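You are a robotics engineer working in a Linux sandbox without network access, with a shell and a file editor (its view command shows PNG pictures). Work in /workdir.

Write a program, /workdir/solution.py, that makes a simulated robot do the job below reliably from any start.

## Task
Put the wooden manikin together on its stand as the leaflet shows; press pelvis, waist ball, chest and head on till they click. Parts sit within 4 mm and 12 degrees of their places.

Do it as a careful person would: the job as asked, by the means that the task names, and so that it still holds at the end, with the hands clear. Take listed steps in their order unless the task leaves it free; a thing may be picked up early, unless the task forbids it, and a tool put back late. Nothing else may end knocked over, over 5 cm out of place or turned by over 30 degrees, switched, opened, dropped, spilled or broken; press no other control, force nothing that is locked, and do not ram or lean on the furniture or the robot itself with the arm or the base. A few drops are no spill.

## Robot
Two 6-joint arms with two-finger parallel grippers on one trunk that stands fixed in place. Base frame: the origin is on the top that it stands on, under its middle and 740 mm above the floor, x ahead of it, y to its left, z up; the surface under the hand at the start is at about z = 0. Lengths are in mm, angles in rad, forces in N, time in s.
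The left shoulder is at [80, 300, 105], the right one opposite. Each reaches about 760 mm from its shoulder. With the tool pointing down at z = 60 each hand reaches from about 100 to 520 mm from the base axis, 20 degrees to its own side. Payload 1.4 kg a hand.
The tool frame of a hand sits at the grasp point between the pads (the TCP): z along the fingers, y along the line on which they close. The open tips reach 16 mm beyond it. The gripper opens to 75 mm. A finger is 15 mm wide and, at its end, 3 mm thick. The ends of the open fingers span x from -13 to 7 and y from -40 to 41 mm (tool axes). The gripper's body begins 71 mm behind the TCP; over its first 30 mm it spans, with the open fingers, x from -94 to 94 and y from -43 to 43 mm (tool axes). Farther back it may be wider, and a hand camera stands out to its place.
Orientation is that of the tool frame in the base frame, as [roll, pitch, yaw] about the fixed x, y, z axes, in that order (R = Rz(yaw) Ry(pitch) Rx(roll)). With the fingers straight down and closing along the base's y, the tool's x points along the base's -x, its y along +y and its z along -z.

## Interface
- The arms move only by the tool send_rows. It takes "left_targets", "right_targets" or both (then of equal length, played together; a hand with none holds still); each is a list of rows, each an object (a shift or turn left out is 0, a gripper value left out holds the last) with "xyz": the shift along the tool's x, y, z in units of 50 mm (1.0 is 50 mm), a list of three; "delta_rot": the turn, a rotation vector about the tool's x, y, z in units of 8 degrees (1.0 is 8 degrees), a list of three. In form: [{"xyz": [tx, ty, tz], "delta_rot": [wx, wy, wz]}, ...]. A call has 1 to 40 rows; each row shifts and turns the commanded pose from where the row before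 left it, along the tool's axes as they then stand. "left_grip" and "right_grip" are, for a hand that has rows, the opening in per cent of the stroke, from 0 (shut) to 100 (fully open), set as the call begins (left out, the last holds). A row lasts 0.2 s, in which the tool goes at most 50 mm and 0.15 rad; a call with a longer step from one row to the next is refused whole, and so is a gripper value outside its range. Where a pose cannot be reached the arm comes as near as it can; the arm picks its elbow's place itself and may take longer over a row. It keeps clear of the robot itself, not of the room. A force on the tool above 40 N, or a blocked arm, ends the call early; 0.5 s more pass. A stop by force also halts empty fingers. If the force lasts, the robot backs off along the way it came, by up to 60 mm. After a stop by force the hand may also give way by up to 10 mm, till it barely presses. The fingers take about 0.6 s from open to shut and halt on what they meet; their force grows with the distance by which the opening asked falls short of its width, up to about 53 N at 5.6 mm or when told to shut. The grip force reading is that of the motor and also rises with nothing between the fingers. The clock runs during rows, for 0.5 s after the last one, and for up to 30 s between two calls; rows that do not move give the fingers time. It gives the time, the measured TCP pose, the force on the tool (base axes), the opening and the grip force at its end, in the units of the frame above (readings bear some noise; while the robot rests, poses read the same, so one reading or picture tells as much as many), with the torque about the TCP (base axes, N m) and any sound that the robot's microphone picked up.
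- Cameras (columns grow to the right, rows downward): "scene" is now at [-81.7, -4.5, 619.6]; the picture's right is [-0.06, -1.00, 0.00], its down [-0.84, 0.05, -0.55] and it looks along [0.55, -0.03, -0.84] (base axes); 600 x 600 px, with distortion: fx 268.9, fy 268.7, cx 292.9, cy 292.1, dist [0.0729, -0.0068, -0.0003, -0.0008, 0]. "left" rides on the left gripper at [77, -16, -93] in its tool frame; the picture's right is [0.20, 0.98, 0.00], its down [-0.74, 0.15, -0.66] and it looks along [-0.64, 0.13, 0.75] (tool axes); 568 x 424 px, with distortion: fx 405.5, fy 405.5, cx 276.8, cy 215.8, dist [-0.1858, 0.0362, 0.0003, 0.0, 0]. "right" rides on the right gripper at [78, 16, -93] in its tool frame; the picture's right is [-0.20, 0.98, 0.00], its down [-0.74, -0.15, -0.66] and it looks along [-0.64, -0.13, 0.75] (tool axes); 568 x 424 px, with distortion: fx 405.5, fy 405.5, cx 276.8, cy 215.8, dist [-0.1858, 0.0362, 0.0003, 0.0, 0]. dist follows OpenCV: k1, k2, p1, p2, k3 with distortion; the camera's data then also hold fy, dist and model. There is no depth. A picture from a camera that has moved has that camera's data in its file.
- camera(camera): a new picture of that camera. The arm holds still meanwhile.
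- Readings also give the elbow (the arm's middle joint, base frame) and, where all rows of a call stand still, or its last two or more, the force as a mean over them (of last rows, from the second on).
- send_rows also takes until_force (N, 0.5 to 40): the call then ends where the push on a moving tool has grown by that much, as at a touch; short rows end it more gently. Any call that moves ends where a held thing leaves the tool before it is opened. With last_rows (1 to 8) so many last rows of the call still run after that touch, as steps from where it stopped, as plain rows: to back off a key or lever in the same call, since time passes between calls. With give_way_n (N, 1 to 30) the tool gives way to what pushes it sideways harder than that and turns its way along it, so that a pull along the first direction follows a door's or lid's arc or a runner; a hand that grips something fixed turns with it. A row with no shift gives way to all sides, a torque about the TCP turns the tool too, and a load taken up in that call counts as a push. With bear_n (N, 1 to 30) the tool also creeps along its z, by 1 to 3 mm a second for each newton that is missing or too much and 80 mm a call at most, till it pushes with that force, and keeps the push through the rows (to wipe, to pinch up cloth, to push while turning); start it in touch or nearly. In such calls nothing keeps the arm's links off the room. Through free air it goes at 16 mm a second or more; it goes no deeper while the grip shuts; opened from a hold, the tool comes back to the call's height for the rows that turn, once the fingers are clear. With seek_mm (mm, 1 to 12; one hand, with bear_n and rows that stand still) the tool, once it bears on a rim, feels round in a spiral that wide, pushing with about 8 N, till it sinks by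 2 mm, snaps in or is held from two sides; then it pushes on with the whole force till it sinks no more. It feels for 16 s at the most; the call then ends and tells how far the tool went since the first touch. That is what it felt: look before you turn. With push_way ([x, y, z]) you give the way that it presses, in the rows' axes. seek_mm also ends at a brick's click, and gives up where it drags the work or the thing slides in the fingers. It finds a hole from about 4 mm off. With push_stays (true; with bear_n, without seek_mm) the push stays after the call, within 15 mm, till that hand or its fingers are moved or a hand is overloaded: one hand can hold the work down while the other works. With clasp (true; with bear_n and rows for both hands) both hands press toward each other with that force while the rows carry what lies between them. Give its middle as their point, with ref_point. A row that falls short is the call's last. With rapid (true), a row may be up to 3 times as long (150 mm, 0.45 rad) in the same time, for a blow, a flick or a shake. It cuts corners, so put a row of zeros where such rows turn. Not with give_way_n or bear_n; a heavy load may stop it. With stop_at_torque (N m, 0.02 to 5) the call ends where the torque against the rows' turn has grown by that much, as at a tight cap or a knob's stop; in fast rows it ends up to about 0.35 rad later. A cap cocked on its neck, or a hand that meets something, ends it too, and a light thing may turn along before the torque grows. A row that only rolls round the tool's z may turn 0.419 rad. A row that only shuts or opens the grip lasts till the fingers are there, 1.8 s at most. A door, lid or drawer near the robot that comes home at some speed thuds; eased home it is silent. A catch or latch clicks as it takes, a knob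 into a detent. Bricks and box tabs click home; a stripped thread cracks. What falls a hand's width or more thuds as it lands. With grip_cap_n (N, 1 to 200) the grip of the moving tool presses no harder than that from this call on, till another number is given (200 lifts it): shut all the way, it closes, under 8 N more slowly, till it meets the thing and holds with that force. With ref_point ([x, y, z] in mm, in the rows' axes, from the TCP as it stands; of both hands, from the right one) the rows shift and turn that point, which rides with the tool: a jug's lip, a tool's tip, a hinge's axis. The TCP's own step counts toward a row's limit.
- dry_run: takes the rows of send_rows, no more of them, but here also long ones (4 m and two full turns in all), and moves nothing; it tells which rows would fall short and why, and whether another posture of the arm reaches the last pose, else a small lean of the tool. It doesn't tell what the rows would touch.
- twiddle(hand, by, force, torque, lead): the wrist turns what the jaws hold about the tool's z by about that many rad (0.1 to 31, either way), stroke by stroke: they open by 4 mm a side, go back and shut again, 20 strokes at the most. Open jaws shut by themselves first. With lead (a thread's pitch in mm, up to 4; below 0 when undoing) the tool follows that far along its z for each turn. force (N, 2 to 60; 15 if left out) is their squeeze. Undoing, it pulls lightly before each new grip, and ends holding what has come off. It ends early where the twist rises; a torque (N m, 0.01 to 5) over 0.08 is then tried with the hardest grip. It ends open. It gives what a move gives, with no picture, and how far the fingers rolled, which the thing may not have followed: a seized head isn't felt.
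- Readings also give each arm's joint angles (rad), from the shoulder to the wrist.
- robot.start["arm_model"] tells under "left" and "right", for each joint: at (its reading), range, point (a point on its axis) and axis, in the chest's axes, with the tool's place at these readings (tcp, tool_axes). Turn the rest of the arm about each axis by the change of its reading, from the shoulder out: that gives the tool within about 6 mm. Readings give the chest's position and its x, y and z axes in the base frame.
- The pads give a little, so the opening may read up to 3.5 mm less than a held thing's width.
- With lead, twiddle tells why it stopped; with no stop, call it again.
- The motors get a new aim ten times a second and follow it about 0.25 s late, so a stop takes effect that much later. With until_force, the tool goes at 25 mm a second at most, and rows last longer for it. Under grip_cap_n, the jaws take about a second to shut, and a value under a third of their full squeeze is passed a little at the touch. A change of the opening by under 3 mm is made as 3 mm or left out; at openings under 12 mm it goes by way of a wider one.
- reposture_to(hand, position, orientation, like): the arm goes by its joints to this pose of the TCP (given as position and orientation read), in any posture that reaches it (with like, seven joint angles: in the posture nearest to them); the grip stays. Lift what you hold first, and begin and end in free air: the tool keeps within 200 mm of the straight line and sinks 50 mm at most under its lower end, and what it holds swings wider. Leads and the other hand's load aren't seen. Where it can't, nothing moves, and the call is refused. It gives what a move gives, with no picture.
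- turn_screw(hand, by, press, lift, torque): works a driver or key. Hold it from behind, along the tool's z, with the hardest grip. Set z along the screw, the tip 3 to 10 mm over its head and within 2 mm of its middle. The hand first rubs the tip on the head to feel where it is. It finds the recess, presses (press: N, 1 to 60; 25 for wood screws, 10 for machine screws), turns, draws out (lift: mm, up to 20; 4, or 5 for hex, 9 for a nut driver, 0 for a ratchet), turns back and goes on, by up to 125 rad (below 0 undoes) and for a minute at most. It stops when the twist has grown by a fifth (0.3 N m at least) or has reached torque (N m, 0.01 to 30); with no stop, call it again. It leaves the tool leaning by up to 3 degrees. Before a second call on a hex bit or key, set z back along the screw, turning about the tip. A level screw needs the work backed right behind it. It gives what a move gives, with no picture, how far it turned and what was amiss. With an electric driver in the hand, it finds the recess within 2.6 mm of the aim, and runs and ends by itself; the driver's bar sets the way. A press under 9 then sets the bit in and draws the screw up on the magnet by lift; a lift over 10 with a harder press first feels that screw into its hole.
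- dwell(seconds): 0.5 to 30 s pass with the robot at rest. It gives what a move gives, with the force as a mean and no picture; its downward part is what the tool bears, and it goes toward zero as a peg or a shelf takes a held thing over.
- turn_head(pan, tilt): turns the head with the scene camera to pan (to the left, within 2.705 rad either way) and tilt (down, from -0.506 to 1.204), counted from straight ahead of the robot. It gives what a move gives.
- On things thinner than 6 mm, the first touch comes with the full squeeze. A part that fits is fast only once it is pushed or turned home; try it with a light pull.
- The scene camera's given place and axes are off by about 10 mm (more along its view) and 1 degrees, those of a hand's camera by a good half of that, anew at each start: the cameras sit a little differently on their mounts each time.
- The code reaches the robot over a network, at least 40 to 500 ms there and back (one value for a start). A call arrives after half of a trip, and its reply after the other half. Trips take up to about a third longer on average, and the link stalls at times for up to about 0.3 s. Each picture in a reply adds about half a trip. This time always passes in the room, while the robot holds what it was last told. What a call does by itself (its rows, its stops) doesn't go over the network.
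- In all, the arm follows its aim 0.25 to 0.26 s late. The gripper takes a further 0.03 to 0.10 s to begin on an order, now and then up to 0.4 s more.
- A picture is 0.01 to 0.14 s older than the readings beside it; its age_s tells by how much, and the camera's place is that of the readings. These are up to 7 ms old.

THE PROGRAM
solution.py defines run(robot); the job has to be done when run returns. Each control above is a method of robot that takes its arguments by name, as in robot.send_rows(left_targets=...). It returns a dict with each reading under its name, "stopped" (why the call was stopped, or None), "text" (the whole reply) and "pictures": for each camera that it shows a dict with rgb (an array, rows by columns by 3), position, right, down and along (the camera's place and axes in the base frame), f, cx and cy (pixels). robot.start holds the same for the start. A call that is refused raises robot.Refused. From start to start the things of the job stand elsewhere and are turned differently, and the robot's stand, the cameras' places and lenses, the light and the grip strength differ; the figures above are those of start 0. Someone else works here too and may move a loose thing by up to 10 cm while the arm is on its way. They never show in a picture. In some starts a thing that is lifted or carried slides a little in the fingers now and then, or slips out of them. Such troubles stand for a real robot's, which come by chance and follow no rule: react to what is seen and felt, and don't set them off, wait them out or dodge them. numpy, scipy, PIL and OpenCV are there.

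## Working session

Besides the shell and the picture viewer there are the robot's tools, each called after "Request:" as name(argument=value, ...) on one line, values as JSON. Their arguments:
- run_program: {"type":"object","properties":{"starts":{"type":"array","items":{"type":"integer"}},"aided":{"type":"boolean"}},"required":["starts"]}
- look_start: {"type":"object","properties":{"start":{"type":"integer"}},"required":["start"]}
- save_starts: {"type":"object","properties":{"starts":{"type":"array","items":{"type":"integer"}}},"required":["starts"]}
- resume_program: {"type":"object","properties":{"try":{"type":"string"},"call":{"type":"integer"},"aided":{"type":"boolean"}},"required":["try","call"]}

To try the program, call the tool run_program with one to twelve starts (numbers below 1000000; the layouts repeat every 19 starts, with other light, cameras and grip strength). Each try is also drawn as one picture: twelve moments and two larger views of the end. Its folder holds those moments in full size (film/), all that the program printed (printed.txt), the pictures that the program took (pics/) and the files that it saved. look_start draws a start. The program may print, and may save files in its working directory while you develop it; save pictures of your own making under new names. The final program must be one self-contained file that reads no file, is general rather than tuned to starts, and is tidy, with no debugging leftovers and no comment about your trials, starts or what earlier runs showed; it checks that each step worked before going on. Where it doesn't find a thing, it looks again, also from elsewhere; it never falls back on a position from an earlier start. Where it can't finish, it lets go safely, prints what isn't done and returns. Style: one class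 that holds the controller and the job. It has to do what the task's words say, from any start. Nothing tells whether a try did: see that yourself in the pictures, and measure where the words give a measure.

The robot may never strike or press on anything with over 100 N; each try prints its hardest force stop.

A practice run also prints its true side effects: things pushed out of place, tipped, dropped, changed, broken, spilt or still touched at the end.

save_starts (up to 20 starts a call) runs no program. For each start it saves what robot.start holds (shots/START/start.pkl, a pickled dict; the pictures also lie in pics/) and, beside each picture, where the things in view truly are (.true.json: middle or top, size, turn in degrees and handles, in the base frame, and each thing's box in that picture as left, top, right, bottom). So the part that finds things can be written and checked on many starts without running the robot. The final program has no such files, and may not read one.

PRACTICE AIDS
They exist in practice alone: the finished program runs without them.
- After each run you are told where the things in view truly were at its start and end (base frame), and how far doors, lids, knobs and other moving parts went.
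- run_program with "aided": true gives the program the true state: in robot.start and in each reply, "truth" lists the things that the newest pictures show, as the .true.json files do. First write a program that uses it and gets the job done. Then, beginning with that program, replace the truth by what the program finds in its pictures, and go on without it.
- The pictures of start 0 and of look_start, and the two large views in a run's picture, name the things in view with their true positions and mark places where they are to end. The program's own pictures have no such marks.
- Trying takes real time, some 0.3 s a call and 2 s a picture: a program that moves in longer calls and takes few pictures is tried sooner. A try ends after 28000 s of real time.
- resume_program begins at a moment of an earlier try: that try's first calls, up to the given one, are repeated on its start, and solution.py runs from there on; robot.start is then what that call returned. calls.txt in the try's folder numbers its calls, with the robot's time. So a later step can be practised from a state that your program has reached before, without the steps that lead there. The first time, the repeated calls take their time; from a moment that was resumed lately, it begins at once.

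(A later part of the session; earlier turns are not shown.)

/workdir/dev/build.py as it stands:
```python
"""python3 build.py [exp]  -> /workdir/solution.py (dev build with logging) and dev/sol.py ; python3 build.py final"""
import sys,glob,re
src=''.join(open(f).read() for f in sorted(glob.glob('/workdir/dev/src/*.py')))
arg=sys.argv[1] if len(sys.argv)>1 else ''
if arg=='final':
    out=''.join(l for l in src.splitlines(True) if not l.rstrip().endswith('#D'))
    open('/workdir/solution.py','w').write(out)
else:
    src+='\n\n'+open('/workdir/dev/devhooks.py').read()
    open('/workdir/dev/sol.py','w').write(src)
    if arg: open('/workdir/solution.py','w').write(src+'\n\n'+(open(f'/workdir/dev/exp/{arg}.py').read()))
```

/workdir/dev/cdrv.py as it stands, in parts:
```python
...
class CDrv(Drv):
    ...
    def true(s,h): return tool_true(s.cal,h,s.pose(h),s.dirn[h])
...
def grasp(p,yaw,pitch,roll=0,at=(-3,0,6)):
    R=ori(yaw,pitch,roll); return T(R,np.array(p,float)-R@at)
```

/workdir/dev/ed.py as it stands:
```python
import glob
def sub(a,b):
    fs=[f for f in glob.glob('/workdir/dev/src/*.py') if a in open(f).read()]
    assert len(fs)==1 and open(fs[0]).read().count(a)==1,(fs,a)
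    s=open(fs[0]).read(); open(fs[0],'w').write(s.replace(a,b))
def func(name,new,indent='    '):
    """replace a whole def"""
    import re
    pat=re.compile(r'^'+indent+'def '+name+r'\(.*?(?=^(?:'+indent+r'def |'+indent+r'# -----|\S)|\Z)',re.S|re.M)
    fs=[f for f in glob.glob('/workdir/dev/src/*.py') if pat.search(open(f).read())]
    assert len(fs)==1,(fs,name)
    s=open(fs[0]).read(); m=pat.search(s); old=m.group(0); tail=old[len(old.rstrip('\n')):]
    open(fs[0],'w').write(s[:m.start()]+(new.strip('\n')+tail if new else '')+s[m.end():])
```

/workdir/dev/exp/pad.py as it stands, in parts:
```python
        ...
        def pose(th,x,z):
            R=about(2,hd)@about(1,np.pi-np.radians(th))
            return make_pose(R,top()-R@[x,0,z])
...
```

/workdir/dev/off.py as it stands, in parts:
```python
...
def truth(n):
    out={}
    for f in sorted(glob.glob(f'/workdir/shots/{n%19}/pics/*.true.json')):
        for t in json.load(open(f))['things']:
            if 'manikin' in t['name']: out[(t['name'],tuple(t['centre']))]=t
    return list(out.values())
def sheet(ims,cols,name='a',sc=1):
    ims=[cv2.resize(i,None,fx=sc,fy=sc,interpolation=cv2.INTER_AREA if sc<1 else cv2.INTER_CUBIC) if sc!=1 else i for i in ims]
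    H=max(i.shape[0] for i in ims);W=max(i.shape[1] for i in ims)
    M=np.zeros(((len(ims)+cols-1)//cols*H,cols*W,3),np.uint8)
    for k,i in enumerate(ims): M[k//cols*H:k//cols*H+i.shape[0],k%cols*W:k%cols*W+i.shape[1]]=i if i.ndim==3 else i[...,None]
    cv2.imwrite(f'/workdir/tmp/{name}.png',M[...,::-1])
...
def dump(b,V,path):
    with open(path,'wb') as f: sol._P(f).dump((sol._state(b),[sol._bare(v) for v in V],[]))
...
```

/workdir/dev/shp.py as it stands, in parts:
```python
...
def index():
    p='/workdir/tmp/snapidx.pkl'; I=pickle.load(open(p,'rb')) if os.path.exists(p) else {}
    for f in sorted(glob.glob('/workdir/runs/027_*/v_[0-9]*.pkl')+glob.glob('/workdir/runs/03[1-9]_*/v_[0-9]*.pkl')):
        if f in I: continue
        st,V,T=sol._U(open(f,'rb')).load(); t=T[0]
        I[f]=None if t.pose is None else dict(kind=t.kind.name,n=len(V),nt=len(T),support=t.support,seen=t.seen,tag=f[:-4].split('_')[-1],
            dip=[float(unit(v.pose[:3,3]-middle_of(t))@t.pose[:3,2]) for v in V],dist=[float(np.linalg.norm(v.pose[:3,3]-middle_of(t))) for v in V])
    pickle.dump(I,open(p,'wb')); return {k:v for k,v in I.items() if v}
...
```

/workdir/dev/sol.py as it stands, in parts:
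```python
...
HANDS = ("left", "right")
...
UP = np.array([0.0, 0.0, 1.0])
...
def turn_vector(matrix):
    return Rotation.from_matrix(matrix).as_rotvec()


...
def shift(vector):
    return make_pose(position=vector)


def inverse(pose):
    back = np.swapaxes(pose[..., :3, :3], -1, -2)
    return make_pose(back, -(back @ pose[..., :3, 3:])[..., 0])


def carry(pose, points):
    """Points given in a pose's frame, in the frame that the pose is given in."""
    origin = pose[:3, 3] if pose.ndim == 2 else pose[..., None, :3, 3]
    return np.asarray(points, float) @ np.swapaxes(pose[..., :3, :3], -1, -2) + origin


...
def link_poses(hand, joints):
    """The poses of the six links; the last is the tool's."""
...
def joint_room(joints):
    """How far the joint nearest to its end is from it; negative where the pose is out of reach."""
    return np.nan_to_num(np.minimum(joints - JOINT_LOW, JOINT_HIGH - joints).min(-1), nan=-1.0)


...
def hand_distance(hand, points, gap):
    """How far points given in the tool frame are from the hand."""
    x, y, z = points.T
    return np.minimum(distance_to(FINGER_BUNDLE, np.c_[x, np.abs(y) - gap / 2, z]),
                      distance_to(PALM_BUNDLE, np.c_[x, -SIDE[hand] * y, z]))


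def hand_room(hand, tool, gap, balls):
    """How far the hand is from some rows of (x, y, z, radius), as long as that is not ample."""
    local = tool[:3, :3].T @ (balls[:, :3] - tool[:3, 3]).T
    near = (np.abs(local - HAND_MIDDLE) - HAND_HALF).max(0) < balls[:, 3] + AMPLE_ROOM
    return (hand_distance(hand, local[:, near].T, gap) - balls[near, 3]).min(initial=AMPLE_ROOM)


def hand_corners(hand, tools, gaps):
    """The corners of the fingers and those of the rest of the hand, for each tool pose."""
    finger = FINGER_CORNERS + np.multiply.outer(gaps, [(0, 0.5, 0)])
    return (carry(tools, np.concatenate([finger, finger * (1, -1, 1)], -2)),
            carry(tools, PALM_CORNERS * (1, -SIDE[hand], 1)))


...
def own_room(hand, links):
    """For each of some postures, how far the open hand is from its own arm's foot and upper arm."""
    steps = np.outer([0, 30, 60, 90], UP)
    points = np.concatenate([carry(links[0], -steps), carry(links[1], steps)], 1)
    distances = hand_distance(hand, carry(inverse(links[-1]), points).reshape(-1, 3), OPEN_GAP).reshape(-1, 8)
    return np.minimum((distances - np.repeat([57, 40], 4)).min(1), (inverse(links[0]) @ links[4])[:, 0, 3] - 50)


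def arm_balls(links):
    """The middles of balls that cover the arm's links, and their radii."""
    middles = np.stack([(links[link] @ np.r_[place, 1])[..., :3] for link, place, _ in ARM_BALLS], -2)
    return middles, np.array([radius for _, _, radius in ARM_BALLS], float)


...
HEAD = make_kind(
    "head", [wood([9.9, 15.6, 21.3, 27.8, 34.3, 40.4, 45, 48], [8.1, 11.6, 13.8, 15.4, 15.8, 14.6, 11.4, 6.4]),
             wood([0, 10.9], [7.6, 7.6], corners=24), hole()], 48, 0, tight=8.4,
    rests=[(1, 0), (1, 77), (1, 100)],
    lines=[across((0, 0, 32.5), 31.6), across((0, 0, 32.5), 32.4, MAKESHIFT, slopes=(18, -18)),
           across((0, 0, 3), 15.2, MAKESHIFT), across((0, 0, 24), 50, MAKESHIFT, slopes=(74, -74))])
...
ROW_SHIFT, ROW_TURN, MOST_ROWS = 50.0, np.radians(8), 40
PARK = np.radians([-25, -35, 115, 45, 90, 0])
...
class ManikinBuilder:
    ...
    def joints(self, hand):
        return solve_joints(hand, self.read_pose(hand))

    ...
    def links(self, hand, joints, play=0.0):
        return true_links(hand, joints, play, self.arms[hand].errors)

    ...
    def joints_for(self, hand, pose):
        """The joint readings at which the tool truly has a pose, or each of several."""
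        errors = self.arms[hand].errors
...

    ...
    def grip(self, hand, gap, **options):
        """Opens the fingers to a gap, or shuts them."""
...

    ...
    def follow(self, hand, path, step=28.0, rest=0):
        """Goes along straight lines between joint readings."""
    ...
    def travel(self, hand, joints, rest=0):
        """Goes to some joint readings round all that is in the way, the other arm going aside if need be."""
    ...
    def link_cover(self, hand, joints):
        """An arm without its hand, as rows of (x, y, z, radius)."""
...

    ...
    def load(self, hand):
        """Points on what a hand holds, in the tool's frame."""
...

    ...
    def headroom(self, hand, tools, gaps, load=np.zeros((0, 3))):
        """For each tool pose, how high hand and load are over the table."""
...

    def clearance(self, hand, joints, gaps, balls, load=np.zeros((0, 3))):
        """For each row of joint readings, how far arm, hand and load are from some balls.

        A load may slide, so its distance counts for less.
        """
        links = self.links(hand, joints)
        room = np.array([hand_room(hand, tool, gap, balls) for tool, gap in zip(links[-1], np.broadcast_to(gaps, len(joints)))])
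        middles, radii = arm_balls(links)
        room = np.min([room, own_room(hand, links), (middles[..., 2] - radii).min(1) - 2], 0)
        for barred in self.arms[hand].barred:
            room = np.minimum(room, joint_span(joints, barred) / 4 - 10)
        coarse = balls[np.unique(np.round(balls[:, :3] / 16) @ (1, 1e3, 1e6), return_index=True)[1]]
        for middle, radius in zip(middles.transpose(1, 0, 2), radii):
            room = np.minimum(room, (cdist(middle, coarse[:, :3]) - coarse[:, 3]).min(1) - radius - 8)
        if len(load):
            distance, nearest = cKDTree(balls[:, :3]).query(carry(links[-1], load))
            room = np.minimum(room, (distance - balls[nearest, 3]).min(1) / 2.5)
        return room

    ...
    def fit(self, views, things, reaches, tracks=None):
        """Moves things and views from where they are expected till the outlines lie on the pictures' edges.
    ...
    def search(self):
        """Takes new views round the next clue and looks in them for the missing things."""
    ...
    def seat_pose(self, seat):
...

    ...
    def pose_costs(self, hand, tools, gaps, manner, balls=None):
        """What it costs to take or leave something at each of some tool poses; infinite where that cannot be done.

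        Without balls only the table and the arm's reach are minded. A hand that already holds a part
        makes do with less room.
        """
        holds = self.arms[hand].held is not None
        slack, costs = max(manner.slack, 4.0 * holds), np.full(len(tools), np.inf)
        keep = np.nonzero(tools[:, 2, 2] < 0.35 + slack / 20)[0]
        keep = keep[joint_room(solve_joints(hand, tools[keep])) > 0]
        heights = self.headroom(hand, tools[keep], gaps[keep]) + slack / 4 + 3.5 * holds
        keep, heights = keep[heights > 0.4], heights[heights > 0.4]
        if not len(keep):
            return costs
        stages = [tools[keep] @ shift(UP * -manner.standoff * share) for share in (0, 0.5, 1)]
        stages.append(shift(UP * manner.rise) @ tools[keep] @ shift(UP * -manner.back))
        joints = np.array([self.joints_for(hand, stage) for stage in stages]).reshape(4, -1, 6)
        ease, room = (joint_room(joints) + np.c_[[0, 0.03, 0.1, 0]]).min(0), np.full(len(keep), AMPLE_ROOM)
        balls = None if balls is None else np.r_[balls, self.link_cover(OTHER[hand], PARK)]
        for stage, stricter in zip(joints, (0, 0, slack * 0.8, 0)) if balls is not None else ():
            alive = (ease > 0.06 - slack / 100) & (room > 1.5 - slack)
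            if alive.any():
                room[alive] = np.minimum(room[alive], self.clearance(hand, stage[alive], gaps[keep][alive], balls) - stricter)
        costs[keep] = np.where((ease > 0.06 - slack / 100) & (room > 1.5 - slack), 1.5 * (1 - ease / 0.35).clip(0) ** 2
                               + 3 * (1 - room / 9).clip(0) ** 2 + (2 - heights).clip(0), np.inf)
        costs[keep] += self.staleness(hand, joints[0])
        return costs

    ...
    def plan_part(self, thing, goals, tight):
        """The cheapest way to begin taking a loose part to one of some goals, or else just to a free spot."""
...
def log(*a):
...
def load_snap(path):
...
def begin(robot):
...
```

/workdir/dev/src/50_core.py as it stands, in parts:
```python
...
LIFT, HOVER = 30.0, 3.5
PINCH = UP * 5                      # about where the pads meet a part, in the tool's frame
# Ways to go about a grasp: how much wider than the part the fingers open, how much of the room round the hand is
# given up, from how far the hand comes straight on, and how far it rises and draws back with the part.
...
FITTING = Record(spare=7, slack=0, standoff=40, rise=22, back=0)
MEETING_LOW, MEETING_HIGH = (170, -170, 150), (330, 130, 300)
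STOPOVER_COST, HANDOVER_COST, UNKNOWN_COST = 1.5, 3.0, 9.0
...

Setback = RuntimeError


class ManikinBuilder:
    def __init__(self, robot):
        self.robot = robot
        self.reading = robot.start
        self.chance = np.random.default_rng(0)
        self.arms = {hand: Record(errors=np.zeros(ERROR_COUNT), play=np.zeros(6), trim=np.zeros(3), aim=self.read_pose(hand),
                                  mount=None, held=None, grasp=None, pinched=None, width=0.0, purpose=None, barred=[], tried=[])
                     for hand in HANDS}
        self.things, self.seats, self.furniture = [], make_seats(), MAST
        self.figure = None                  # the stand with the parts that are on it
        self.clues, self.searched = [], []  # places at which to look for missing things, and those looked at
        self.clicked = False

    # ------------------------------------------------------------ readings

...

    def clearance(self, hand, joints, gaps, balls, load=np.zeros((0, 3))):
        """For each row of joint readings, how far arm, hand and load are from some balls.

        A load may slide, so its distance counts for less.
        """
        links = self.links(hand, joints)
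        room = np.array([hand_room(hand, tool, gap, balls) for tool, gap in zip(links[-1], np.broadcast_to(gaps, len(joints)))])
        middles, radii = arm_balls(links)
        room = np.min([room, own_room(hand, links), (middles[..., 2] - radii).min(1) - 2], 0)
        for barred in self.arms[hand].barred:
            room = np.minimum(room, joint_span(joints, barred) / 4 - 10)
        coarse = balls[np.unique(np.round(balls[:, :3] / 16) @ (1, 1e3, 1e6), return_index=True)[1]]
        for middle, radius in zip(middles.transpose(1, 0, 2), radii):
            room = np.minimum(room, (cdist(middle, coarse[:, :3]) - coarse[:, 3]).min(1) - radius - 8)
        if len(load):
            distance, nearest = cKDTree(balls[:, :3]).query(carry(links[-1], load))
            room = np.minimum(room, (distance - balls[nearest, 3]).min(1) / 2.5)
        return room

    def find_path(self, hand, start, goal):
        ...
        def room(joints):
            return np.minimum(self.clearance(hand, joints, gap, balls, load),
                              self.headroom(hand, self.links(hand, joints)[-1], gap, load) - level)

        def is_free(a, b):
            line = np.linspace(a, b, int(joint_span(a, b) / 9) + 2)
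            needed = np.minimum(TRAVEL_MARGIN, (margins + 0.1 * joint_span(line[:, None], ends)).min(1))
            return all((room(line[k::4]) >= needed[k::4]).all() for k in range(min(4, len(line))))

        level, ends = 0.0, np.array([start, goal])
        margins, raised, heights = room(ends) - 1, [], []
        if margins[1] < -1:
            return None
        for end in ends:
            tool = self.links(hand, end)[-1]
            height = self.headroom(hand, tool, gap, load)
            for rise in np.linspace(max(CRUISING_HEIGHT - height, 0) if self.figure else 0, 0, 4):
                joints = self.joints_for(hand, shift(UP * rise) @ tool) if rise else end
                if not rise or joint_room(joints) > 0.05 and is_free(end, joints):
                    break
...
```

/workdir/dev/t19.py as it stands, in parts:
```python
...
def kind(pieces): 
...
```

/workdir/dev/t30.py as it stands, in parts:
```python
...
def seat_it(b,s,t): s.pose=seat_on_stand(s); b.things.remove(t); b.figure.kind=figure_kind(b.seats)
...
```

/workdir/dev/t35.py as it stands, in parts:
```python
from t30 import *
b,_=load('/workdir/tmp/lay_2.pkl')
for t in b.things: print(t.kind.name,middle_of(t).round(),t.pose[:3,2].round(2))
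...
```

```bash
cd /workdir/dev && cat > t45.py <<'EOF'
from t30 import *
b,_=load('/workdir/tmp/lay_2.pkl')
for s in b.seats[:-1]:
    seat_it(b,s,next(t for t in b.things if t.kind is s.kind))
t=next(t for t in b.things if t.kind is HEAD); h='right'
print(t.pose[:3,3],carry(b.board,(-250,-310,0)),np.unique(HEAD.grasps.widths,return_counts=True),b.links(h,PARK)[0][:3,3])
tools=((t.pose@HEAD.spins)[None]@HEAD.grasps.poses[:,None]); W=np.repeat(HEAD.grasps.widths,30); wo=np.repeat(HEAD.grasps.worth,30); tools=tools.reshape(-1,4,4)
q=b.joints_for(h,tools); e=joint_room(q); hr=b.headroom(h,tools,W+8)
ok=np.nonzero((e>0)&(hr>-8)&(W>45))[0]; print(len(ok))
L=b.links(h,q[ok]); own=own_room(h,L)
for k in (-np.minimum(own,3*hr[ok])).argsort()[:8]: print('  own %.0f ease %.2f hr %.1f'%(own[k],e[ok[k]],hr[ok[k]]),W[ok[k]],wo[ok[k]].round(1),np.degrees(q[ok[k]]).round(),tools[ok[k],:3,2],tools[ok[k],:3,1],tools[ok[k],:3,3])
EOF
./r t45.py
```

```text
[ 133.6  -286.82    7.58] [ 143.63 -296.91    0.  ] (array([15.2, 16.4, 31.6, 32.4, 32.8, 33.6, 50. , 51.2]), array([ 15,  16, 240,  18, 120,  18, 480, 240])) [  61.86 -301.79  101.14]
1406
  own -22 ease 0.44 hr -4.6 51.2 -9.5 [ 46.  -1. 142.  63. 101.  14.] [-0.19 -0.44 -0.88] [-0.57  0.77 -0.27] [ 121.36 -264.53   20.62]
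  own -22 ease 0.43 hr -2.0 51.2 -10.2 [ 47.  -1. 141.  63. 101.  14.] [-0.19 -0.44 -0.88] [-0.57  0.77 -0.27] [ 121.92 -263.2    23.25]
  own -22 ease 0.44 hr -3.8 51.2 -9.5 [ 43.  -1. 141.  63. 100.  13.] [-0.23 -0.42 -0.88] [-0.54  0.81 -0.24] [ 121.68 -264.76   20.66]
  own -22 ease 0.43 hr -1.1 51.2 -10.2 [ 43.  -1. 141.  63. 100.  13.] [-0.23 -0.42 -0.88] [-0.54  0.81 -0.24] [ 122.37 -263.52   23.3 ]
  own -20 ease 0.39 hr -7.5 50.0 -2.7 [  9.   6. 139.  66.  76. -30.] [-0.58  0.18 -0.8 ] [-0.39  0.8   0.46] [ 126.25 -270.02   22.36]
  own -23 ease 0.44 hr -5.2 51.2 -9.5 [ 49.  -2. 142.  63. 102.  14.] [-0.15 -0.46 -0.87] [-0.61  0.74 -0.29] [ 121.05 -264.37   20.6 ]
  own -23 ease 0.43 hr -2.5 51.2 -10.2 [ 49.  -2. 141.  63. 102.  14.] [-0.15 -0.46 -0.87] [-0.61  0.74 -0.29] [ 121.5  -262.98   23.22]
  own -23 ease 0.44 hr -2.6 51.2 -9.5 [ 40.  -1. 141.  63.  98.  11.] [-0.27 -0.38 -0.89] [-0.51  0.84 -0.2 ] [ 122.   -265.06   20.7 ]
```

```bash
cd /workdir/dev && cp /workdir/tmp/src_bak8/25_kinds.py src/ && cat > exp/d2.py <<'EOF'
def run(robot):
    b=begin(robot); out=[]
    try:
        for hand in HANDS:
            b.follow(hand,[b.joints(hand)-(0,0.35,0,0,0,0)]); b.travel(hand,PARK,rest=3)
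        c=load_snap('/workdir/tmp/lay_2.pkl')[0]; t=next(t for t in c.things if t.kind.name=='head')
        tools=((t.pose@HEAD.spins)[None]@HEAD.grasps.poses[:,None]).reshape(-1,4,4); W=np.repeat(HEAD.grasps.widths,30)
        for hand,gap in (('right',40),('left',40),('right',75),('left',75),('right',14),('left',14)):
            b.grip(hand,gap); ch=np.random.default_rng(1)
            q=c.joints_for(hand,tools); ok=np.nonzero((joint_room(q)>0.03)&(c.headroom(hand,tools,W+8)>-1))[0]
            room=own_room(hand,c.links(hand,q[ok])) if hand=='right' else c.clearance(hand,q[ok],W[ok]+8,c.link_cover('right',PARK))
            for k in np.r_[(-room).argsort()[:14],ch.choice(len(ok),10)]:
                i=ok[k]; qs=c.joints_for(hand,tools[i]@shift(np.outer(np.linspace(-60,0,21),UP)))
                if joint_room(qs).min()<0: continue
                line=np.r_[np.linspace(b.joints(hand),qs[0],20)[1:-1],qs]
                aims=list(link_poses(hand,line)[-1]); steps=[inverse(a)@e for a,e in zip([b.arms[hand].aim]+aims,aims)]
                rows=[{"xyz":(s[:3,3]/ROW_SHIFT).tolist(),"delta_rot":(turn_vector(s[:3,:3])/ROW_TURN).tolist()} for s in steps]
                r=b.robot.dry_run(**{hand+'_targets':rows}); out.append((hand,gap,line,r['text']))
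                log(hand,gap,i,W[i],round(room[k]),r['text'][:330].replace('\n',' '))
        _pk.dump(out,open('dry.pkl','wb'))
    except Exception: log(_tb.format_exc()); print(_tb.format_exc()[-400:])
EOF
python3 build.py d2
```

```text
(no output)
```

Request:
run_program(starts=[2], aided=true)

```text
start 2: the program ran to its end; ended at 86 s after 154 calls; force stops 0; side effects: none; picture: runs/042_start2/film.png
truly, at the start (base frame, mm): manikin foot middle [263.0, 306.0, 25.0], turned 36.0 degrees; manikin shin middle [194.0, -77.0, 44.0], turned -109.0 degrees; manikin thigh middle [98.0, 47.0, 37.0], turned -147.0 degrees; manikin foot middle [411.0, 57.0, 25.0], turned -29.0 degrees; manikin shin middle [178.0, 53.0, 44.0], turned 174.0 degrees; manikin thigh middle [204.0, 167.0, 46.0], turned 156.0 degrees; manikin arm middle [375.0, 261.0, 88.0], turned 90.0 degrees; manikin arm middle [375.0, -231.0, 88.0], turned -90.0 degrees; manikin pelvis middle [287.0, -107.0, 30.0], turned -72.0 degrees; manikin waist ball middle [146.0, -149.0, 17.0], turned -18.0 degrees; manikin chest middle [256.0, -250.0, 27.0], turned -43.0 degrees; manikin head middle [135.0, -271.0, 13.0], turned -149.0 degrees; folded orange t-shirt middle [285.0, 482.0, 31.0], turned -89.0 degrees; folded orange t-shirt middle [293.0, 487.0, 10.0], turned -91.0 degrees; white tray middle [320.0, -490.0, 13.0], turned -90.0 degrees; blue towel middle [279.0, -491.0, 27.0], its own corners [[326.0, -529.0, 7.0], [379.0, -424.0, 9.0], [221.0, -399.0, 7.0], [194.0, -583.0, 50.0]], 24% lying open
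truly, at the end (base frame, mm): manikin foot middle [263.0, 306.0, 25.0], turned 36.0 degrees; manikin shin middle [194.0, -77.0, 44.0], turned -109.0 degrees; manikin thigh middle [98.0, 47.0, 37.0], turned -147.0 degrees; manikin foot middle [411.0, 57.0, 25.0], turned -29.0 degrees; manikin shin middle [178.0, 53.0, 44.0], turned 174.0 degrees; manikin thigh middle [204.0, 167.0, 46.0], turned 156.0 degrees; manikin arm middle [375.0, 261.0, 88.0], turned 90.0 degrees; manikin arm middle [375.0, -231.0, 88.0], turned -90.0 degrees; manikin pelvis middle [287.0, -107.0, 30.0], turned -72.0 degrees; manikin waist ball middle [146.0, -149.0, 17.0], turned -18.0 degrees; manikin chest middle [256.0, -250.0, 27.0], turned -43.0 degrees; manikin head middle [135.0, -271.0, 13.0], turned -149.0 degrees; folded orange t-shirt middle [285.0, 482.0, 31.0], turned -89.0 degrees; blue towel middle [279.0, -491.0, 27.0], its own corners [[326.0, -529.0, 7.0], [379.0, -424.0, 9.0], [221.0, -399.0, 7.0], [194.0, -583.0, 50.0]], 24% lying open; folded orange t-shirt middle [293.0, 487.0, 10.0], turned -91.0 degrees; white tray middle [320.0, -490.0, 13.0], turned -90.0 degrees
```

```bash
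cd /workdir/dev && grep -v "mv " /workdir/runs/042_start2/log.txt | head -3 | cut -c1-400; python3 - <<'EOF'
import re
rows={}
for l in open('/workdir/runs/042_start2/log.txt'):
    if ' mv ' in l: continue
    p=l.split('] ',1)[1].split(' ',5); m=re.search(r'[Rr]ows? (\d+)',p[5])
    rows.setdefault((p[0],p[2],p[3],p[4]),[]).append((p[1],p[5][:0]+(m.group(1) if m else 'ok')))
for k,v in rows.items(): print(*k,v)
EOF
```

```text
[6 8s] right 40 6767 31.6 -27 every row is in reach
[7 8s] right 40 5852 31.6 -27 every row is in reach
[8 8s] right 40 6737 31.6 -27 every row is in reach
right 6767 31.6 -27 [('40', 'ok'), ('75', '31'), ('14', 'ok')]
right 5852 31.6 -27 [('40', 'ok'), ('75', '29'), ('14', 'ok')]
right 6737 31.6 -27 [('40', 'ok'), ('75', '29'), ('14', 'ok')]
right 5882 31.6 -27 [('40', '38'), ('75', '29'), ('14', 'ok')]
right 6797 31.6 -27 [('40', 'ok'), ('75', '37'), ('14', 'ok')]
right 5822 31.6 -27 [('40', 'ok'), ('75', '30'), ('14', 'ok')]
right 6707 31.6 -27 [('40', 'ok'), ('75', '27'), ('14', 'ok')]
right 5912 31.6 -27 [('40', '35'), ('75', '29'), ('14', '37')]
right 6677 31.6 -28 [('40', 'ok'), ('75', '27'), ('14', 'ok')]
right 5942 31.6 -28 [('40', '32'), ('75', '29'), ('14', '35')]
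right 6647 31.6 -29 [('40', 'ok'), ('75', '27'), ('14', 'ok')]
right 5972 31.6 -29 [('40', '30'), ('75', '29'), ('14', '32')]
right 6617 31.6 -30 [('40', 'ok'), ('75', '27'), ('14', 'ok')]
right 6002 31.6 -30 [('40', '27'), ('75', '26'), ('14', '29')]
right 8833 32.8 -40 [('40', '22'), ('75', '19'), ('14', '31')]
right 9645 32.8 -62 [('40', '16'), ('75', '15'), ('14', '16')]
right 20539 49.2 -47 [('40', '14'), ('75', '14'), ('14', '14')]
right 21583 49.2 -48 [('40', '17'), ('75', '18'), ('14', '17')]
right 3015 31.6 -51 [('40', '18'), ('75', '17'), ('14', '22')]
right 4876 31.6 -35 [('40', '26'), ('75', '18'), ('14', '33')]
right 20946 49.2 -48 [('40', '15'), ('75', '15'), ('14', '15')]
right 21557 49.2 -48 [('40', '18'), ('75', '18'), ('14', '18')]
right 6060 31.6 -42 [('40', '17'), ('75', '17'), ('14', '19')]
right 6736 31.6 -33 [('40', '27'), ('75', '19'), ('14', '37')]
left 8655 32.8 -42 [('40', '22'), ('75', '19'), ('14', 'ok')]
left 6647 31.6 -44 [('40', '34'), ('40', '34'), ('75', '19'), ('75', '19'), ('14', 'ok'), ('14', 'ok')]
left 7755 32.8 -44 [('40', '21'), ('75', '19'), ('14', 'ok')]
left 6617 31.6 -45 [('40', '32'), ('75', '19'), ('14', 'ok')]
left 6587 31.6 -45 [('40', '27'), ('75', '19'), ('14', 'ok')]
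left 8685 32.8 -47 [('40', '21'), ('75', '19'), ('14', 'ok')]
left 8715 32.8 -50 [('40', '24'), ('75', '19'), ('14', '39')]
left 6466 31.6 -53 [('40', '19'), ('75', '19'), ('14', '26')]
left 10518 32.8 -54 [('40', '20'), ('40', '20'), ('75', '19'), ('75', '19'), ('14', '35'), ('14', '35')]
left 8654 32.8 -55 [('40', '19'), ('75', '19'), ('14', '25')]
left 6496 31.6 -55 [('40', '19'), ('75', '19'), ('14', '30')]
left 4666 31.6 -56 [('40', '19'), ('75', '19'), ('14', '25')]
left 7754 32.8 -56 [('40', '19'), ('40', '19'), ('75', '19'), ('75', '19'), ('14', '24'), ('14', '24')]
left 6526 31.6 -57 [('40', '19'), ('75', '19'), ('14', '29')]
left 10456 32.8 -75 [('40', '19'), ('75', '19'), ('14', '19')]
left 11711 33.6 -63 [('40', '22'), ('40', '22'), ('75', '19'), ('75', '19'), ('14', '24'), ('14', '24')]
left 2894 31.6 -81 [('40', '19'), ('75', '19'), ('14', '19')]
left 4694 31.6 -80 [('40', '19'), ('75', '19'), ('14', '19')]
left 4786 31.6 -57 [('40', '19'), ('75', '19'), ('14', '29')]
left 6493 31.6 -108 [('40', '19'), ('75', '18'), ('14', '19')]
```

```bash
cd /workdir/dev && grep -v "mv " /workdir/runs/042_start2/log.txt | grep -v "every row" | sed -n '1p;30p' | cut -c1-330; ls /workdir/runs/*/dry.pkl; cat > t46.py <<'EOF'
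from off import *
import re
D=[(h,g,l,t) for h,g,l,t in pickle.load(open('/workdir/runs/042_start2/dry.pkl','rb')) if h=='right']
f=[f for f in glob.glob('/workdir/runs/*/dry.pkl') if '042' not in f][0]
D+=[(h,75,l,t) for h,l,t,_ in pickle.load(open(f,'rb'))]
def dist(h,g,q):
    L=link_poses(h,q)
    pts=np.concatenate([carry(L[0],-np.outer([0,15,30,45,60,75,90],UP)),carry(L[1],np.outer([0,30,60,90],UP))],1)
    return np.c_[hand_distance(h,carry(inverse(L[-1]),pts).reshape(-1,3),g).reshape(len(q),-1),(inverse(L[0])@L[4])[:,0,3]]
ok=[];bad=[];why={}
for h,g,l,t in D:
    m=re.search(r'[Rr]ows? (\d+)',t); n=int(m.group(1)) if m else 99
    d=dist(h,g,l); ok.append(d[:max(n-1,0)])
    if m:
        w=re.sub(r'[\d.]+','',t)[:110]; why[w]=why.get(w,0)+1
        bad.append(np.r_[d[n-1],g])
ok=np.concatenate(ok); bad=np.array(bad)
for w,n in why.items(): print(n,w)
print(len(ok),len(bad)); print('min',ok.min(0)); print('0.3%',np.percentile(ok,0.3,axis=0))
r=ok.min(0); left=(bad[:,:-1]-r).min(1)
for g in (14,40,75): print(g,np.sort(left[bad[:,-1]==g]).round()[::1 if g<75 else 5])
pickle.dump((ok,bad),open('/workdir/tmp/guard.pkl','wb'))
EOF
./r t46.py
```

```text
[9 9s] right 40 5882 31.6 -27 right hand would fall short: row 38, 39 (row 38: the arm would meet the robot's body; short by 5.0 mm and 0.0 rad; no clear posture reaches the last pose from here; it does with the tool turned by [-0.175, 0.192, 0.035] rad about the base axes)
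[45 23s] left 40 6647 31.6 -44 left hand would fall short: row 34, 35, 36, 37, 38, 39 (row 34: the arm would meet the other arm; short by 6.0 mm and 0.0 rad; no clear posture reaches the last pose from here; it does with the tool turned by [-0.367, 0.367, -0.087] rad about the base axes)
/workdir/runs/023_start0/dry.pkl
/workdir/runs/042_start2/dry.pkl
9 right hand would fall short: row ,  (row : the arm would meet the robot's body; short by  mm and  rad; no clea
4 right hand would fall short: row , , , ,  (row : the arm would meet the robot's body; short by  mm and  rad; n
8 right hand would fall short: row , , , , , , ,  (row : the arm would meet the robot's body; short by  mm and  
5 right hand would fall short: row , , , , , , , , ,  (row : the arm would meet the robot's body; short by  mm a
10 right hand would fall short: row , , , , , , , , , , , ,  (row : the arm would meet the robot's body; short by
11 right hand would fall short: row , , , , , , , , , , , , , , ,  (row : the arm would meet the robot's body; sh
3 right hand would fall short: row , , , , , , , , , , , , , , , , ,  (row : the arm would meet the robot's body
10 right hand would fall short: row , , , , , , , , , ,  (row : the arm would meet the robot's body; short by  mm
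9 right hand would fall short: row , , , , , ,  (row : the arm would meet the robot's body; short by  mm and  ra
2 right hand would fall short: row , , , , , , , , , , , , , , , , , , , , , ,  (row : the arm would meet the ro
6 right hand would fall short: row , , , , ,  (row : the arm would meet the robot's body; short by  mm and  rad;
8 right hand would fall short: row , ,  (row : the arm would meet the robot's body; short by  mm and  rad; no cl
9 right hand would fall short: row , , ,  (row : the arm would meet the robot's body; short by  mm and  rad; no 
4 right hand would fall short: row , , , , , , , , , , , , ,  (row : the arm would meet the robot's body; short 
6 right hand would fall short: row , , , , , , , , , , ,  (row : the arm would meet the robot's body; short by  
6 right hand would fall short: row , , , , , , , ,  (row : the arm would meet the robot's body; short by  mm and
3 right hand would fall short: row , , , , , , , , , , , , , , , , , , , ,  (row : the arm would meet the robot'
2 right hand would fall short: row , , , , , , , , , , , , , , , , , , , , , , , , , , ,  (row : the arm would m
4 right hand would fall short: row , , , , , , , , , , , , , , , , , , , , , , , , , , , , , , , ,  (row : the a
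7 right hand would fall short: row , , , , , , , , , , , , , , , , , ,  (row : the arm would meet the robot's bo
2 right hand would fall short: row , , , , , , , , , , , , , , , , , , , , , , , , ,  (row : the arm would meet 
2 right hand would fall short: row , , , , , , , , , , , , , , , ,  (row : the arm would meet the robot's body; 
7 right hand would fall short: row  (row : the arm would meet the robot's body; short by  mm and  rad; no clear 
2 right hand would fall short: row , , , , , , , , , , , , , , , , , , , , , , ,  (row : the arm would meet the 
2 right hand would fall short: row , , , , , , , , , , , , , , , , , , , , , , , , , , , , ,  (row : the arm wou
1 right hand would fall short: row , , , , , , , , , , , , , , , , , , , , , , , , , ,  (row : the arm would mee
4 right hand would fall short: row , , , , , , , , , , , , , , , , , , , , ,  (row : the arm would meet the robo
1 right hand would fall short: row , , , , , , , , , , , , , , , , , , , , , , , ,  (row : the arm would meet th
1 right hand would fall short: row , , , , , , , , , , , , , ,  (row : the arm would meet the robot's body; shor
1 left hand would fall short: row , , , , , , , , , , , , , , , , , , , , , , , , , , ,  (row : the arm would me
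2 left hand would fall short: row , , , , , ,  (row : the arm would meet the robot's body; short by  mm and  rad
1 left hand would fall short: row , , , , , , , , , , , , , ,  (row : the arm would meet the robot's body; short
1 left hand would fall short: row , , , , , , , , , , ,  (row : the arm would meet the robot's body; short by  m
1 left hand would fall short: row , , , , , , , , , , , , , , , , ,  (row : the arm would meet the robot's body;
2 left hand would fall short: row , , ,  (row : the arm would meet the robot's body; short by  mm and  rad; no c
1 left hand would fall short: row , , , , , , ,  (row : the arm would meet the robot's body; short by  mm and  r
1 left hand would fall short: row , , , , , , , , ,  (row : the arm would meet the robot's body; short by  mm an
3 left hand would fall short: row , , , , , , , , , , , , , , ,  (row : the arm would meet the robot's body; sho
1 left hand would fall short: row , , , , ,  (row : the arm would meet the robot's body; short by  mm and  rad; 
1 left hand would fall short: row , , , , , , , , , , , , , , , , , ,  (row : the arm would meet the robot's bod
1 left hand would fall short: row , , , , , , , , , ,  (row : the arm would meet the robot's body; short by  mm 
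2 left hand would fall short: row , , , , , , , , , , , , , , , , , , , ,  (row : the arm would meet the robot's
2 left hand would fall short: row , , , , , , , , , , , , , , , , , , , , , , , , , , , , , , , ,  (row : the ar
2 left hand would fall short: row  (row : the arm would meet the robot's body; short by  mm and  rad; no clear p
1 left hand would fall short: row , , , , , , , , , , , ,  (row : the arm would meet the robot's body; short by 
1 left hand would fall short: row , , , , , , , , , , , , , , , ,  (row : the arm would meet the robot's body; s
1 left hand would fall short: row , ,  (row : the arm would meet the robot's body; short by  mm and  rad; no cle
20475 173
min [20.79 25.73 23.31 26.68 31.35 32.97 30.24 10.84  5.05 16.11 15.77 20.35]
0.3% [35.53 39.56 41.28 45.   46.33 50.47 54.04 26.79 22.2  27.37 32.26 43.62]
14 [ 1.  1.  5.  7. 16. 18. 19. 20. 23. 29. 32. 33. 37. 37.]
40 [ 1.  1.  5.  7. 10. 16. 24. 25. 29. 30. 31. 32. 33. 34. 35.]
75 [  1.   3.   6.   6.   8.  10.  11.  12.  13.  14.  16.  17.  17.  18.  19.  19.  20.  21.  21.  24.  25.  28.  29.  30.  34.  45.  62. 107. 124.]
```

```bash
cd /workdir/dev && cat > t46.py <<'EOF'
from off import *
import re
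from scipy.optimize import minimize
D=[(h,g,l,t) for h,g,l,t in pickle.load(open('/workdir/runs/042_start2/dry.pkl','rb')) if h=='right']
D+=[(h,75,l,t) for h,l,t,_ in pickle.load(open('/workdir/runs/023_start0/dry.pkl','rb'))]
rows=[]
for h,g,l,t in D:
    m=re.search(r'[Rr]ows? (\d+)',t); n=int(m.group(1)) if m else len(l)+1
    if m and n>1: rows.append((h,g,l[n-1],1))
    for k in (2,3,5):
        if n-k>=0: rows.append((h,g,l[n-k],0))
# all as right hand (mirror)
Q=np.array([r[2] for r in rows]); G=np.array([r[1] for r in rows],float); Y=np.array([r[3] for r in rows])
L=link_poses('right',Q); c=np.concatenate(hand_corners('right',L[-1],G),1)
dm=np.minimum(np.linalg.norm(c[...,:2],axis=-1).min(1),np.linalg.norm(arm_balls(L)[0][...,:2],axis=-1).min(1)-45)
k=dm>110; Q,G,Y=Q[k],G[k],Y[k]; L=link_poses('right',Q); print(len(Y),Y.sum())
def d(pts): return hand_distance('right',carry(inverse(L[-1]),pts).reshape(-1,3),G.repeat(pts.shape[1])).reshape(len(Q),-1)
steps=np.outer([0,30,60,90],UP)
old=np.minimum((d(np.concatenate([carry(L[0],-steps),carry(L[1],steps)],1))-np.repeat([57,40],4)).min(1),(inverse(L[0])@L[4])[:,0,3]-50)
def show(v,name):
    e=[-99,-20,-15,-10,-5,0,5,10,20,999]
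    print(name,e)
    for g in (40,75): print('   ',g,'ok',np.histogram(v[(Y==0)&((G==75)==(g==75))],e)[0],'bad',np.histogram(v[(Y==1)&((G==75)==(g==75))],e)[0])
show(old,'old')
def model(p):
    pts=np.concatenate([carry(L[0],[(0,0,-90),(0,0,-60),(p[0],p[1],p[2]),(p[0],-p[1],p[2])]),carry(L[1],[(p[3],0,50),(p[3],0,100)])],1)
    return np.minimum((d(pts)-p[[4,5,6,6,7,8]]).min(1),(inverse(L[0])@L[4])[:,0,3]-p[9])
def loss(p): v=model(p)/4; return -np.log(0.02+1/(1+np.exp(np.clip(np.where(Y,v,-v),-30,30))))@(1+2*Y)
best=min((minimize(loss,np.array([20,25,0,0,40,40,40,35,35,50.])+np.random.default_rng(s).normal(0,6,10),method='Powell',options=dict(maxfev=1200)) for s in range(3)),key=lambda r:r.fun)
print(best.x.round(),best.fun); show(model(best.x),'new'); print(np.sort(model(best.x)[(G==40)&(Y==0)]).round())
EOF
./r t46.py
```

```text
1426 139
old [-99, -20, -15, -10, -5, 0, 5, 10, 20, 999]
    40 ok [ 2 11 16 29 44 14 10  8  1] bad [6 6 3 1 5 1 4 1 0]
    75 ok [ 56  85  68  98 130  99  65 106 445] bad [27 15 16 20 22  6  2  4  0]
[  41.   16.    7.   10.   56.   38.   18.   18.  -54. -154.] 623.2155814060801
new [-99, -20, -15, -10, -5, 0, 5, 10, 20, 999]
    40 ok [ 0  0  0 14 18 26 36 34  7] bad [0 0 2 7 2 7 5 4 0]
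    75 ok [  1   2   3  23  89 132 148 183 571] bad [ 1  1  4 14 46 31  7  7  1]
[-8. -7. -6. -5. -5. -5. -5. -5. -4. -4. -3. -3. -2. -2. -2. -2. -2. -1. -1. -1. -1. -0. -0.  0.  0.  1.  1.  1.  2.  2.  2.  2.  3.  3.  3.  3.  3.  3.  4.  4.  4.  5.  6.  6.  6.  6.  6.  7.  7.  8.  8.  8.  9.  9.
  9.  9. 10. 10. 11. 12. 16. 17. 17. 23. 24. 27. 32.]
```

```bash
cd /workdir/dev && cat > e1.py <<'EOF'
from ed import *
func('own_room','''
def own_room(hand, links, gaps):
    """For each of some postures, how far the hand is from its own arm's foot and upper arm.

    These are taken to be thicker than they are, so a little less than no room still counts as a tight fit.
    """
    steps = np.outer([0, 30, 60, 90], UP)
    points = carry(inverse(links[-1]), np.concatenate([carry(links[0], -steps), carry(links[1], steps)], 1))
    distances = hand_distance(hand, points.reshape(-1, 3), np.repeat(gaps, 8)).reshape(-1, 8)
    room = np.minimum((distances - np.repeat([57, 40], 4)).min(1), (inverse(links[0]) @ links[4])[:, 0, 3] - 50)
    return room + np.interp(room, (-12, 1), (10, 0))
''','')
sub('''        room = np.array([hand_room(hand, tool, gap, balls) for tool, gap in zip(links[-1], np.broadcast_to(gaps, len(joints)))])
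''','''        room = np.array([hand_room(hand, tool, gap, balls) for tool, gap in zip(links[-1], gaps)])
''')
sub('''        links = self.links(hand, joints)
        room =''','''        links, gaps = self.links(hand, joints), np.broadcast_to(gaps, len(joints))
        room =''')
sub('own_room(hand, links), (','own_room(hand, links, gaps), (')
EOF
python3 e1.py; python3 build.py main; cat > t45.py <<'EOF'
from t30 import *
b,_=load('/workdir/tmp/lay_2.pkl')
for s in b.seats[:-1]:
    seat_it(b,s,next(t for t in b.things if t.kind is s.kind))
t=next(t for t in b.things if t.kind is HEAD); h='right'
tools=((t.pose@HEAD.spins)[None]@HEAD.grasps.poses[:,None]); W=np.repeat(HEAD.grasps.widths,30); wo=np.repeat(HEAD.grasps.worth,30); tools=tools.reshape(-1,4,4)
q=b.joints_for(h,tools); e=joint_room(q); hr=b.headroom(h,tools,W+8)
ok=np.nonzero((e>0)&(hr>-0.7))[0]; print(len(ok))
own=own_room(h,b.links(h,q[ok]),W[ok]+8); own2=own_room(h,b.links(h,b.joints_for(h,tools[ok]@shift(UP*-40))),W[ok]+8)
for k in (-own).argsort()[:14]: print(ok[k],'  own %.1f %.1f ease %.2f hr %.1f'%(own[k],own2[k],e[ok[k]],hr[ok[k]]),W[ok[k]].round(),wo[ok[k]].round(1),np.degrees(q[ok[k]]).round(),tools[ok[k],:3,2],tools[ok[k],:3,1])
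p=b.plan_part(t,[b.seat_pose(b.seats[-1])],True); print(p.cost, vars(p).get('purpose'), 'grasp' in vars(p) and np.degrees(b.joints_for(p.hand,t.pose@p.grasp)))
EOF
./r t45.py
```

```text
575
6856   own -7.4 -0.5 ease 0.39 hr 1.0 32.0 -1.2 [-13.   2. 144.  66.  84.  38.] [-0.53  0.26 -0.8 ] [ 0.73  0.62 -0.28]
6826   own -7.4 -0.5 ease 0.39 hr 2.5 32.0 -1.2 [ -9.  -4. 145.  66.  85.  41.] [-0.48  0.19 -0.85] [ 0.73  0.62 -0.28]
8805   own -7.9 -0.4 ease 0.37 hr 1.1 33.0 -8.7 [ -0.  -5. 144.  67.  89.  48.] [-0.49  0.05 -0.87] [ 0.68  0.65 -0.35]
10230   own -7.9 -0.5 ease 0.38 hr 1.0 33.0 -8.7 [ 80.   1. 143.  66.  96. -45.] [-0.02 -0.57 -0.82] [-0.82 -0.46  0.34]
8685   own -7.9 -0.5 ease 0.09 hr 1.0 33.0 -8.7 [ 54. -16. 145.  76. 110. 113.] [-0.02 -0.57 -0.82] [ 0.82  0.46 -0.34]
10110   own -7.9 -0.4 ease 0.22 hr 1.1 33.0 -8.7 [  30.  -19.  146.   74.   75. -105.] [-0.49  0.05 -0.87] [-0.68 -0.65  0.35]
8775   own -8.0 -0.4 ease 0.35 hr 1.7 33.0 -8.7 [ 10. -14. 146.  68.  94.  61.] [-0.38 -0.11 -0.92] [ 0.71  0.6  -0.37]
10200   own -8.0 -0.4 ease 0.37 hr 1.3 33.0 -8.7 [ 71. -10. 145.  67.  92. -56.] [-0.14 -0.42 -0.89] [-0.79 -0.5   0.36]
8715   own -8.0 -0.4 ease 0.27 hr 1.3 33.0 -8.7 [ 38. -20. 146.  73. 106.  94.] [-0.14 -0.42 -0.89] [ 0.79  0.5  -0.36]
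10140   own -8.0 -0.4 ease 0.29 hr 1.7 33.0 -8.7 [ 45. -21. 146.  71.  80. -87.] [-0.38 -0.11 -0.92] [-0.71 -0.6   0.37]
8745   own -8.0 -0.4 ease 0.32 hr 2.1 33.0 -8.7 [ 23. -19. 146.  70. 100.  76.] [-0.26 -0.27 -0.93] [ 0.75  0.55 -0.37]
10170   own -8.0 -0.4 ease 0.34 hr 2.1 33.0 -8.7 [ 60. -17. 146.  69.  86. -70.] [-0.26 -0.27 -0.93] [-0.75 -0.55  0.37]
5791   own -8.2 -0.5 ease 0.08 hr 2.5 32.0 -1.2 [  19.  -21.  147.   76.   72. -113.] [-0.48  0.19 -0.85] [-0.73 -0.62  0.28]
7845   own -8.4 -0.5 ease 0.33 hr -0.7 33.0 -8.0 [ 23. -19. 147.  69. 100.  76.] [-0.26 -0.27 -0.93] [ 0.75  0.55 -0.37]
inf None False
```

Request:
save_starts(starts=[21,40,59])

```text
shots/21: start.pkl, pics/000_scene.true.json, pics/000_right.true.json, pics/000_left.true.json
shots/40: start.pkl, pics/000_scene.true.json, pics/000_right.true.json, pics/000_left.true.json
shots/59: start.pkl, pics/000_scene.true.json, pics/000_right.true.json, pics/000_left.true.json
```

```bash
cd /workdir/dev && cat > t44.py <<'EOF'
from off import *
ims=[]
for n in (2,21,40,59):
    f=glob.glob(f'/workdir/shots/{n}/pics/*scene*.true.json')[0]
    t=[t for t in json.load(open(f))['things'] if t['name']=='manikin head'][0]; print(n,t['centre'],t['box'])
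    s=cv2.imread(glob.glob(f'/workdir/shots/{n}/pics/*scene.png')[0])[...,::-1]; x,y=t['box'][:2]
    ims.append(cv2.resize(s[y-30:y+80,x-30:x+80],(330,330),interpolation=cv2.INTER_CUBIC))
    st=pickle.load(open(f'/workdir/shots/{n}/start.pkl','rb')); print(st['chest position'],st['arm_model']['right']['joints'][0] if 'joints' in st['arm_model']['right'] else list(st['arm_model']['right']))
sheet(ims,4)
for n in range(19):
    try:
        b,_=load(f'/workdir/tmp/lay_{n}.pkl'); A=[t['centre'] for t in truth(n) if t['name']=='manikin arm']; print(n,(b.figure.pose[:2,3]-(np.mean(A,0)[:2]-[90,5])).round(),end=' | ')
    except Exception as e: pass
EOF
./r t44.py
```

```text
2 [135.0, -271.0, 13.0] [398, 323, 417, 339]
[0.0, 0.0, 104.9] ['at', 'range', 'point', 'axis', 'slides', 'tcp', 'tool_axes']
21 [135.0, -271.0, 13.0] [386, 298, 404, 313]
[0.1, -0.0, 105.0] ['at', 'range', 'point', 'axis', 'slides', 'tcp', 'tool_axes']
40 [135.0, -271.0, 13.0] [371, 310, 387, 325]
[0.0, 0.0, 104.9] ['at', 'range', 'point', 'axis', 'slides', 'tcp', 'tool_axes']
59 [135.0, -271.0, 13.0] [398, 332, 418, 349]
[-0.0, 0.1, 104.9] ['at', 'range', 'point', 'axis', 'slides', 'tcp', 'tool_axes']
0 [-2. -9.] | 1 [-11.  -3.] | 2 [-14.   2.] | 3 [-5. -1.] | 4 [ 2. -2.] | 5 [10. -4.] | 6 [ 1. -0.] | 7 [ 9. -1.] | 8 [12.  2.] | 9 [-11.  -3.] | 10 [-2. -6.] | 11 [ 8. -3.] | 12 [-5.  1.] | 13 [-2.  6.] | 14 [ 3. -7.] | 15 [-8. -2.] | 16 [-1.  2.] | 17 [-12.   2.] | 18 [-4. -1.] | 
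```

View /workdir/tmp/a.png

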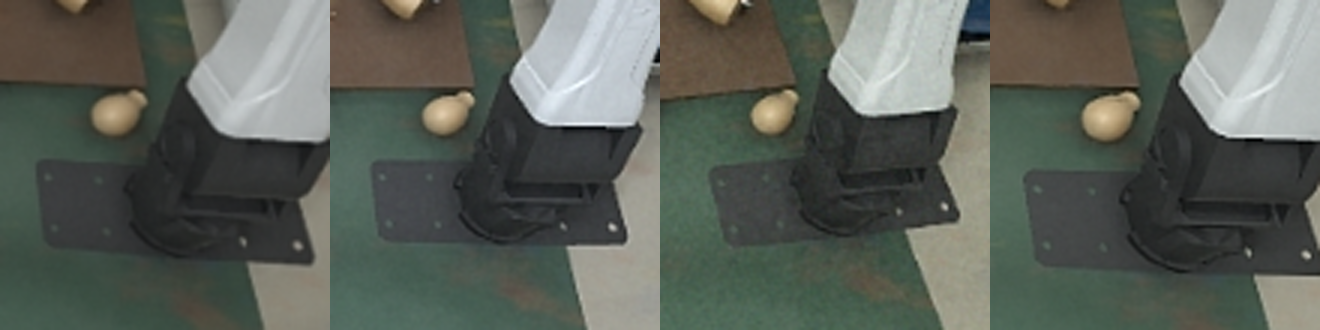

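```bash
cd /workdir/dev && cat > e1.py <<'EOF'
from ed import *
func('own_room','''
def own_room(hand, links, gaps):
    """For each of some postures, how far the hand is from a safe zone round its own arm's foot and upper arm."""
    steps = np.outer([0, 30, 60, 90], UP)
    points = carry(inverse(links[-1]), np.concatenate([carry(links[0], -steps), carry(links[1], steps)], 1))
    distances = hand_distance(hand, points.reshape(-1, 3), np.repeat(gaps, 8)).reshape(-1, 8)
    return np.minimum((distances - np.repeat([57, 40], 4)).min(1), (inverse(links[0]) @ links[4])[:, 0, 3] - 50)
''','')
sub('''    def clearance(self, hand, joints, gaps, balls, load=np.zeros((0, 3))):
        """For each row of joint readings, how far arm, hand and load are from some balls.

        A load may slide, so its distance counts for less.
''','''    def clearance(self, hand, joints, gaps, balls, load=np.zeros((0, 3)), tuck=0.0):
        """For each row of joint readings, how far arm, hand and load are from some balls.

        A load may slide, so its distance counts for less. The hand may be tucked so far into its arm's safe zone.
''')
sub('own_room(hand, links, gaps), (','own_room(hand, links, gaps) + tuck, (')
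sub('''            return np.minimum(self.clearance(hand, joints, gap, balls, load),''','''            return np.minimum(self.clearance(hand, joints, gap, balls, load, tuck),''')
sub('''        level, ends = 0.0, np.array([start, goal])
''','''        level, ends = 0.0, np.array([start, goal])
        tuck = np.clip(1 - own_room(hand, self.links(hand, ends), [gap, gap]).min(), 0, SQUEEZING.tuck)
''')
sub('''                room[alive] = np.minimum(room[alive], self.clearance(hand, stage[alive], gaps[keep][alive], balls) - stricter)
''','''                clear = self.clearance(hand, stage[alive], gaps[keep][alive], balls, tuck=manner.tuck)
                room[alive] = np.minimum(room[alive], clear - stricter)
''')
s=open('src/50_core.py').read()
a=s.index('# Ways to go about a grasp'); b=s.index('MEETING_LOW')
s=s[:a]+s[b:]
s=s.replace('''Setback = RuntimeError
''','''Setback = RuntimeError


def make_manner(spare, slack=0.0, tuck=0.0, standoff=40.0, rise=LIFT, back=0.0):
    """A way to go about a grasp.

    The fingers open wider than the part by the spare. Slack is how much of the room round the hand is given up,
    tuck how much of that towards its own arm. The hand comes straight on from the standoff; with the part it
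    rises and draws back.
    """
    return Record(spare=spare, slack=slack, tuck=tuck, standoff=standoff, rise=rise, back=back)


PICKING, SQUEEZING = make_manner(15), make_manner(8, slack=4.5, tuck=16, rise=9, back=40)
UNHOOKING, PRISING = make_manner(9, rise=20), make_manner(8, slack=4.5, rise=20)
MEETING, LEAVING, FITTING = make_manner(11, standoff=60, rise=0), make_manner(10), make_manner(7, rise=22)
''')
open('src/50_core.py','w').write(s)
EOF
python3 e1.py; python3 build.py main; ./r t45.py | tail -1
```

```text
15.85527153503001 put down [ 79.7    0.67 143.04  66.43  95.9  -44.9 ]
```

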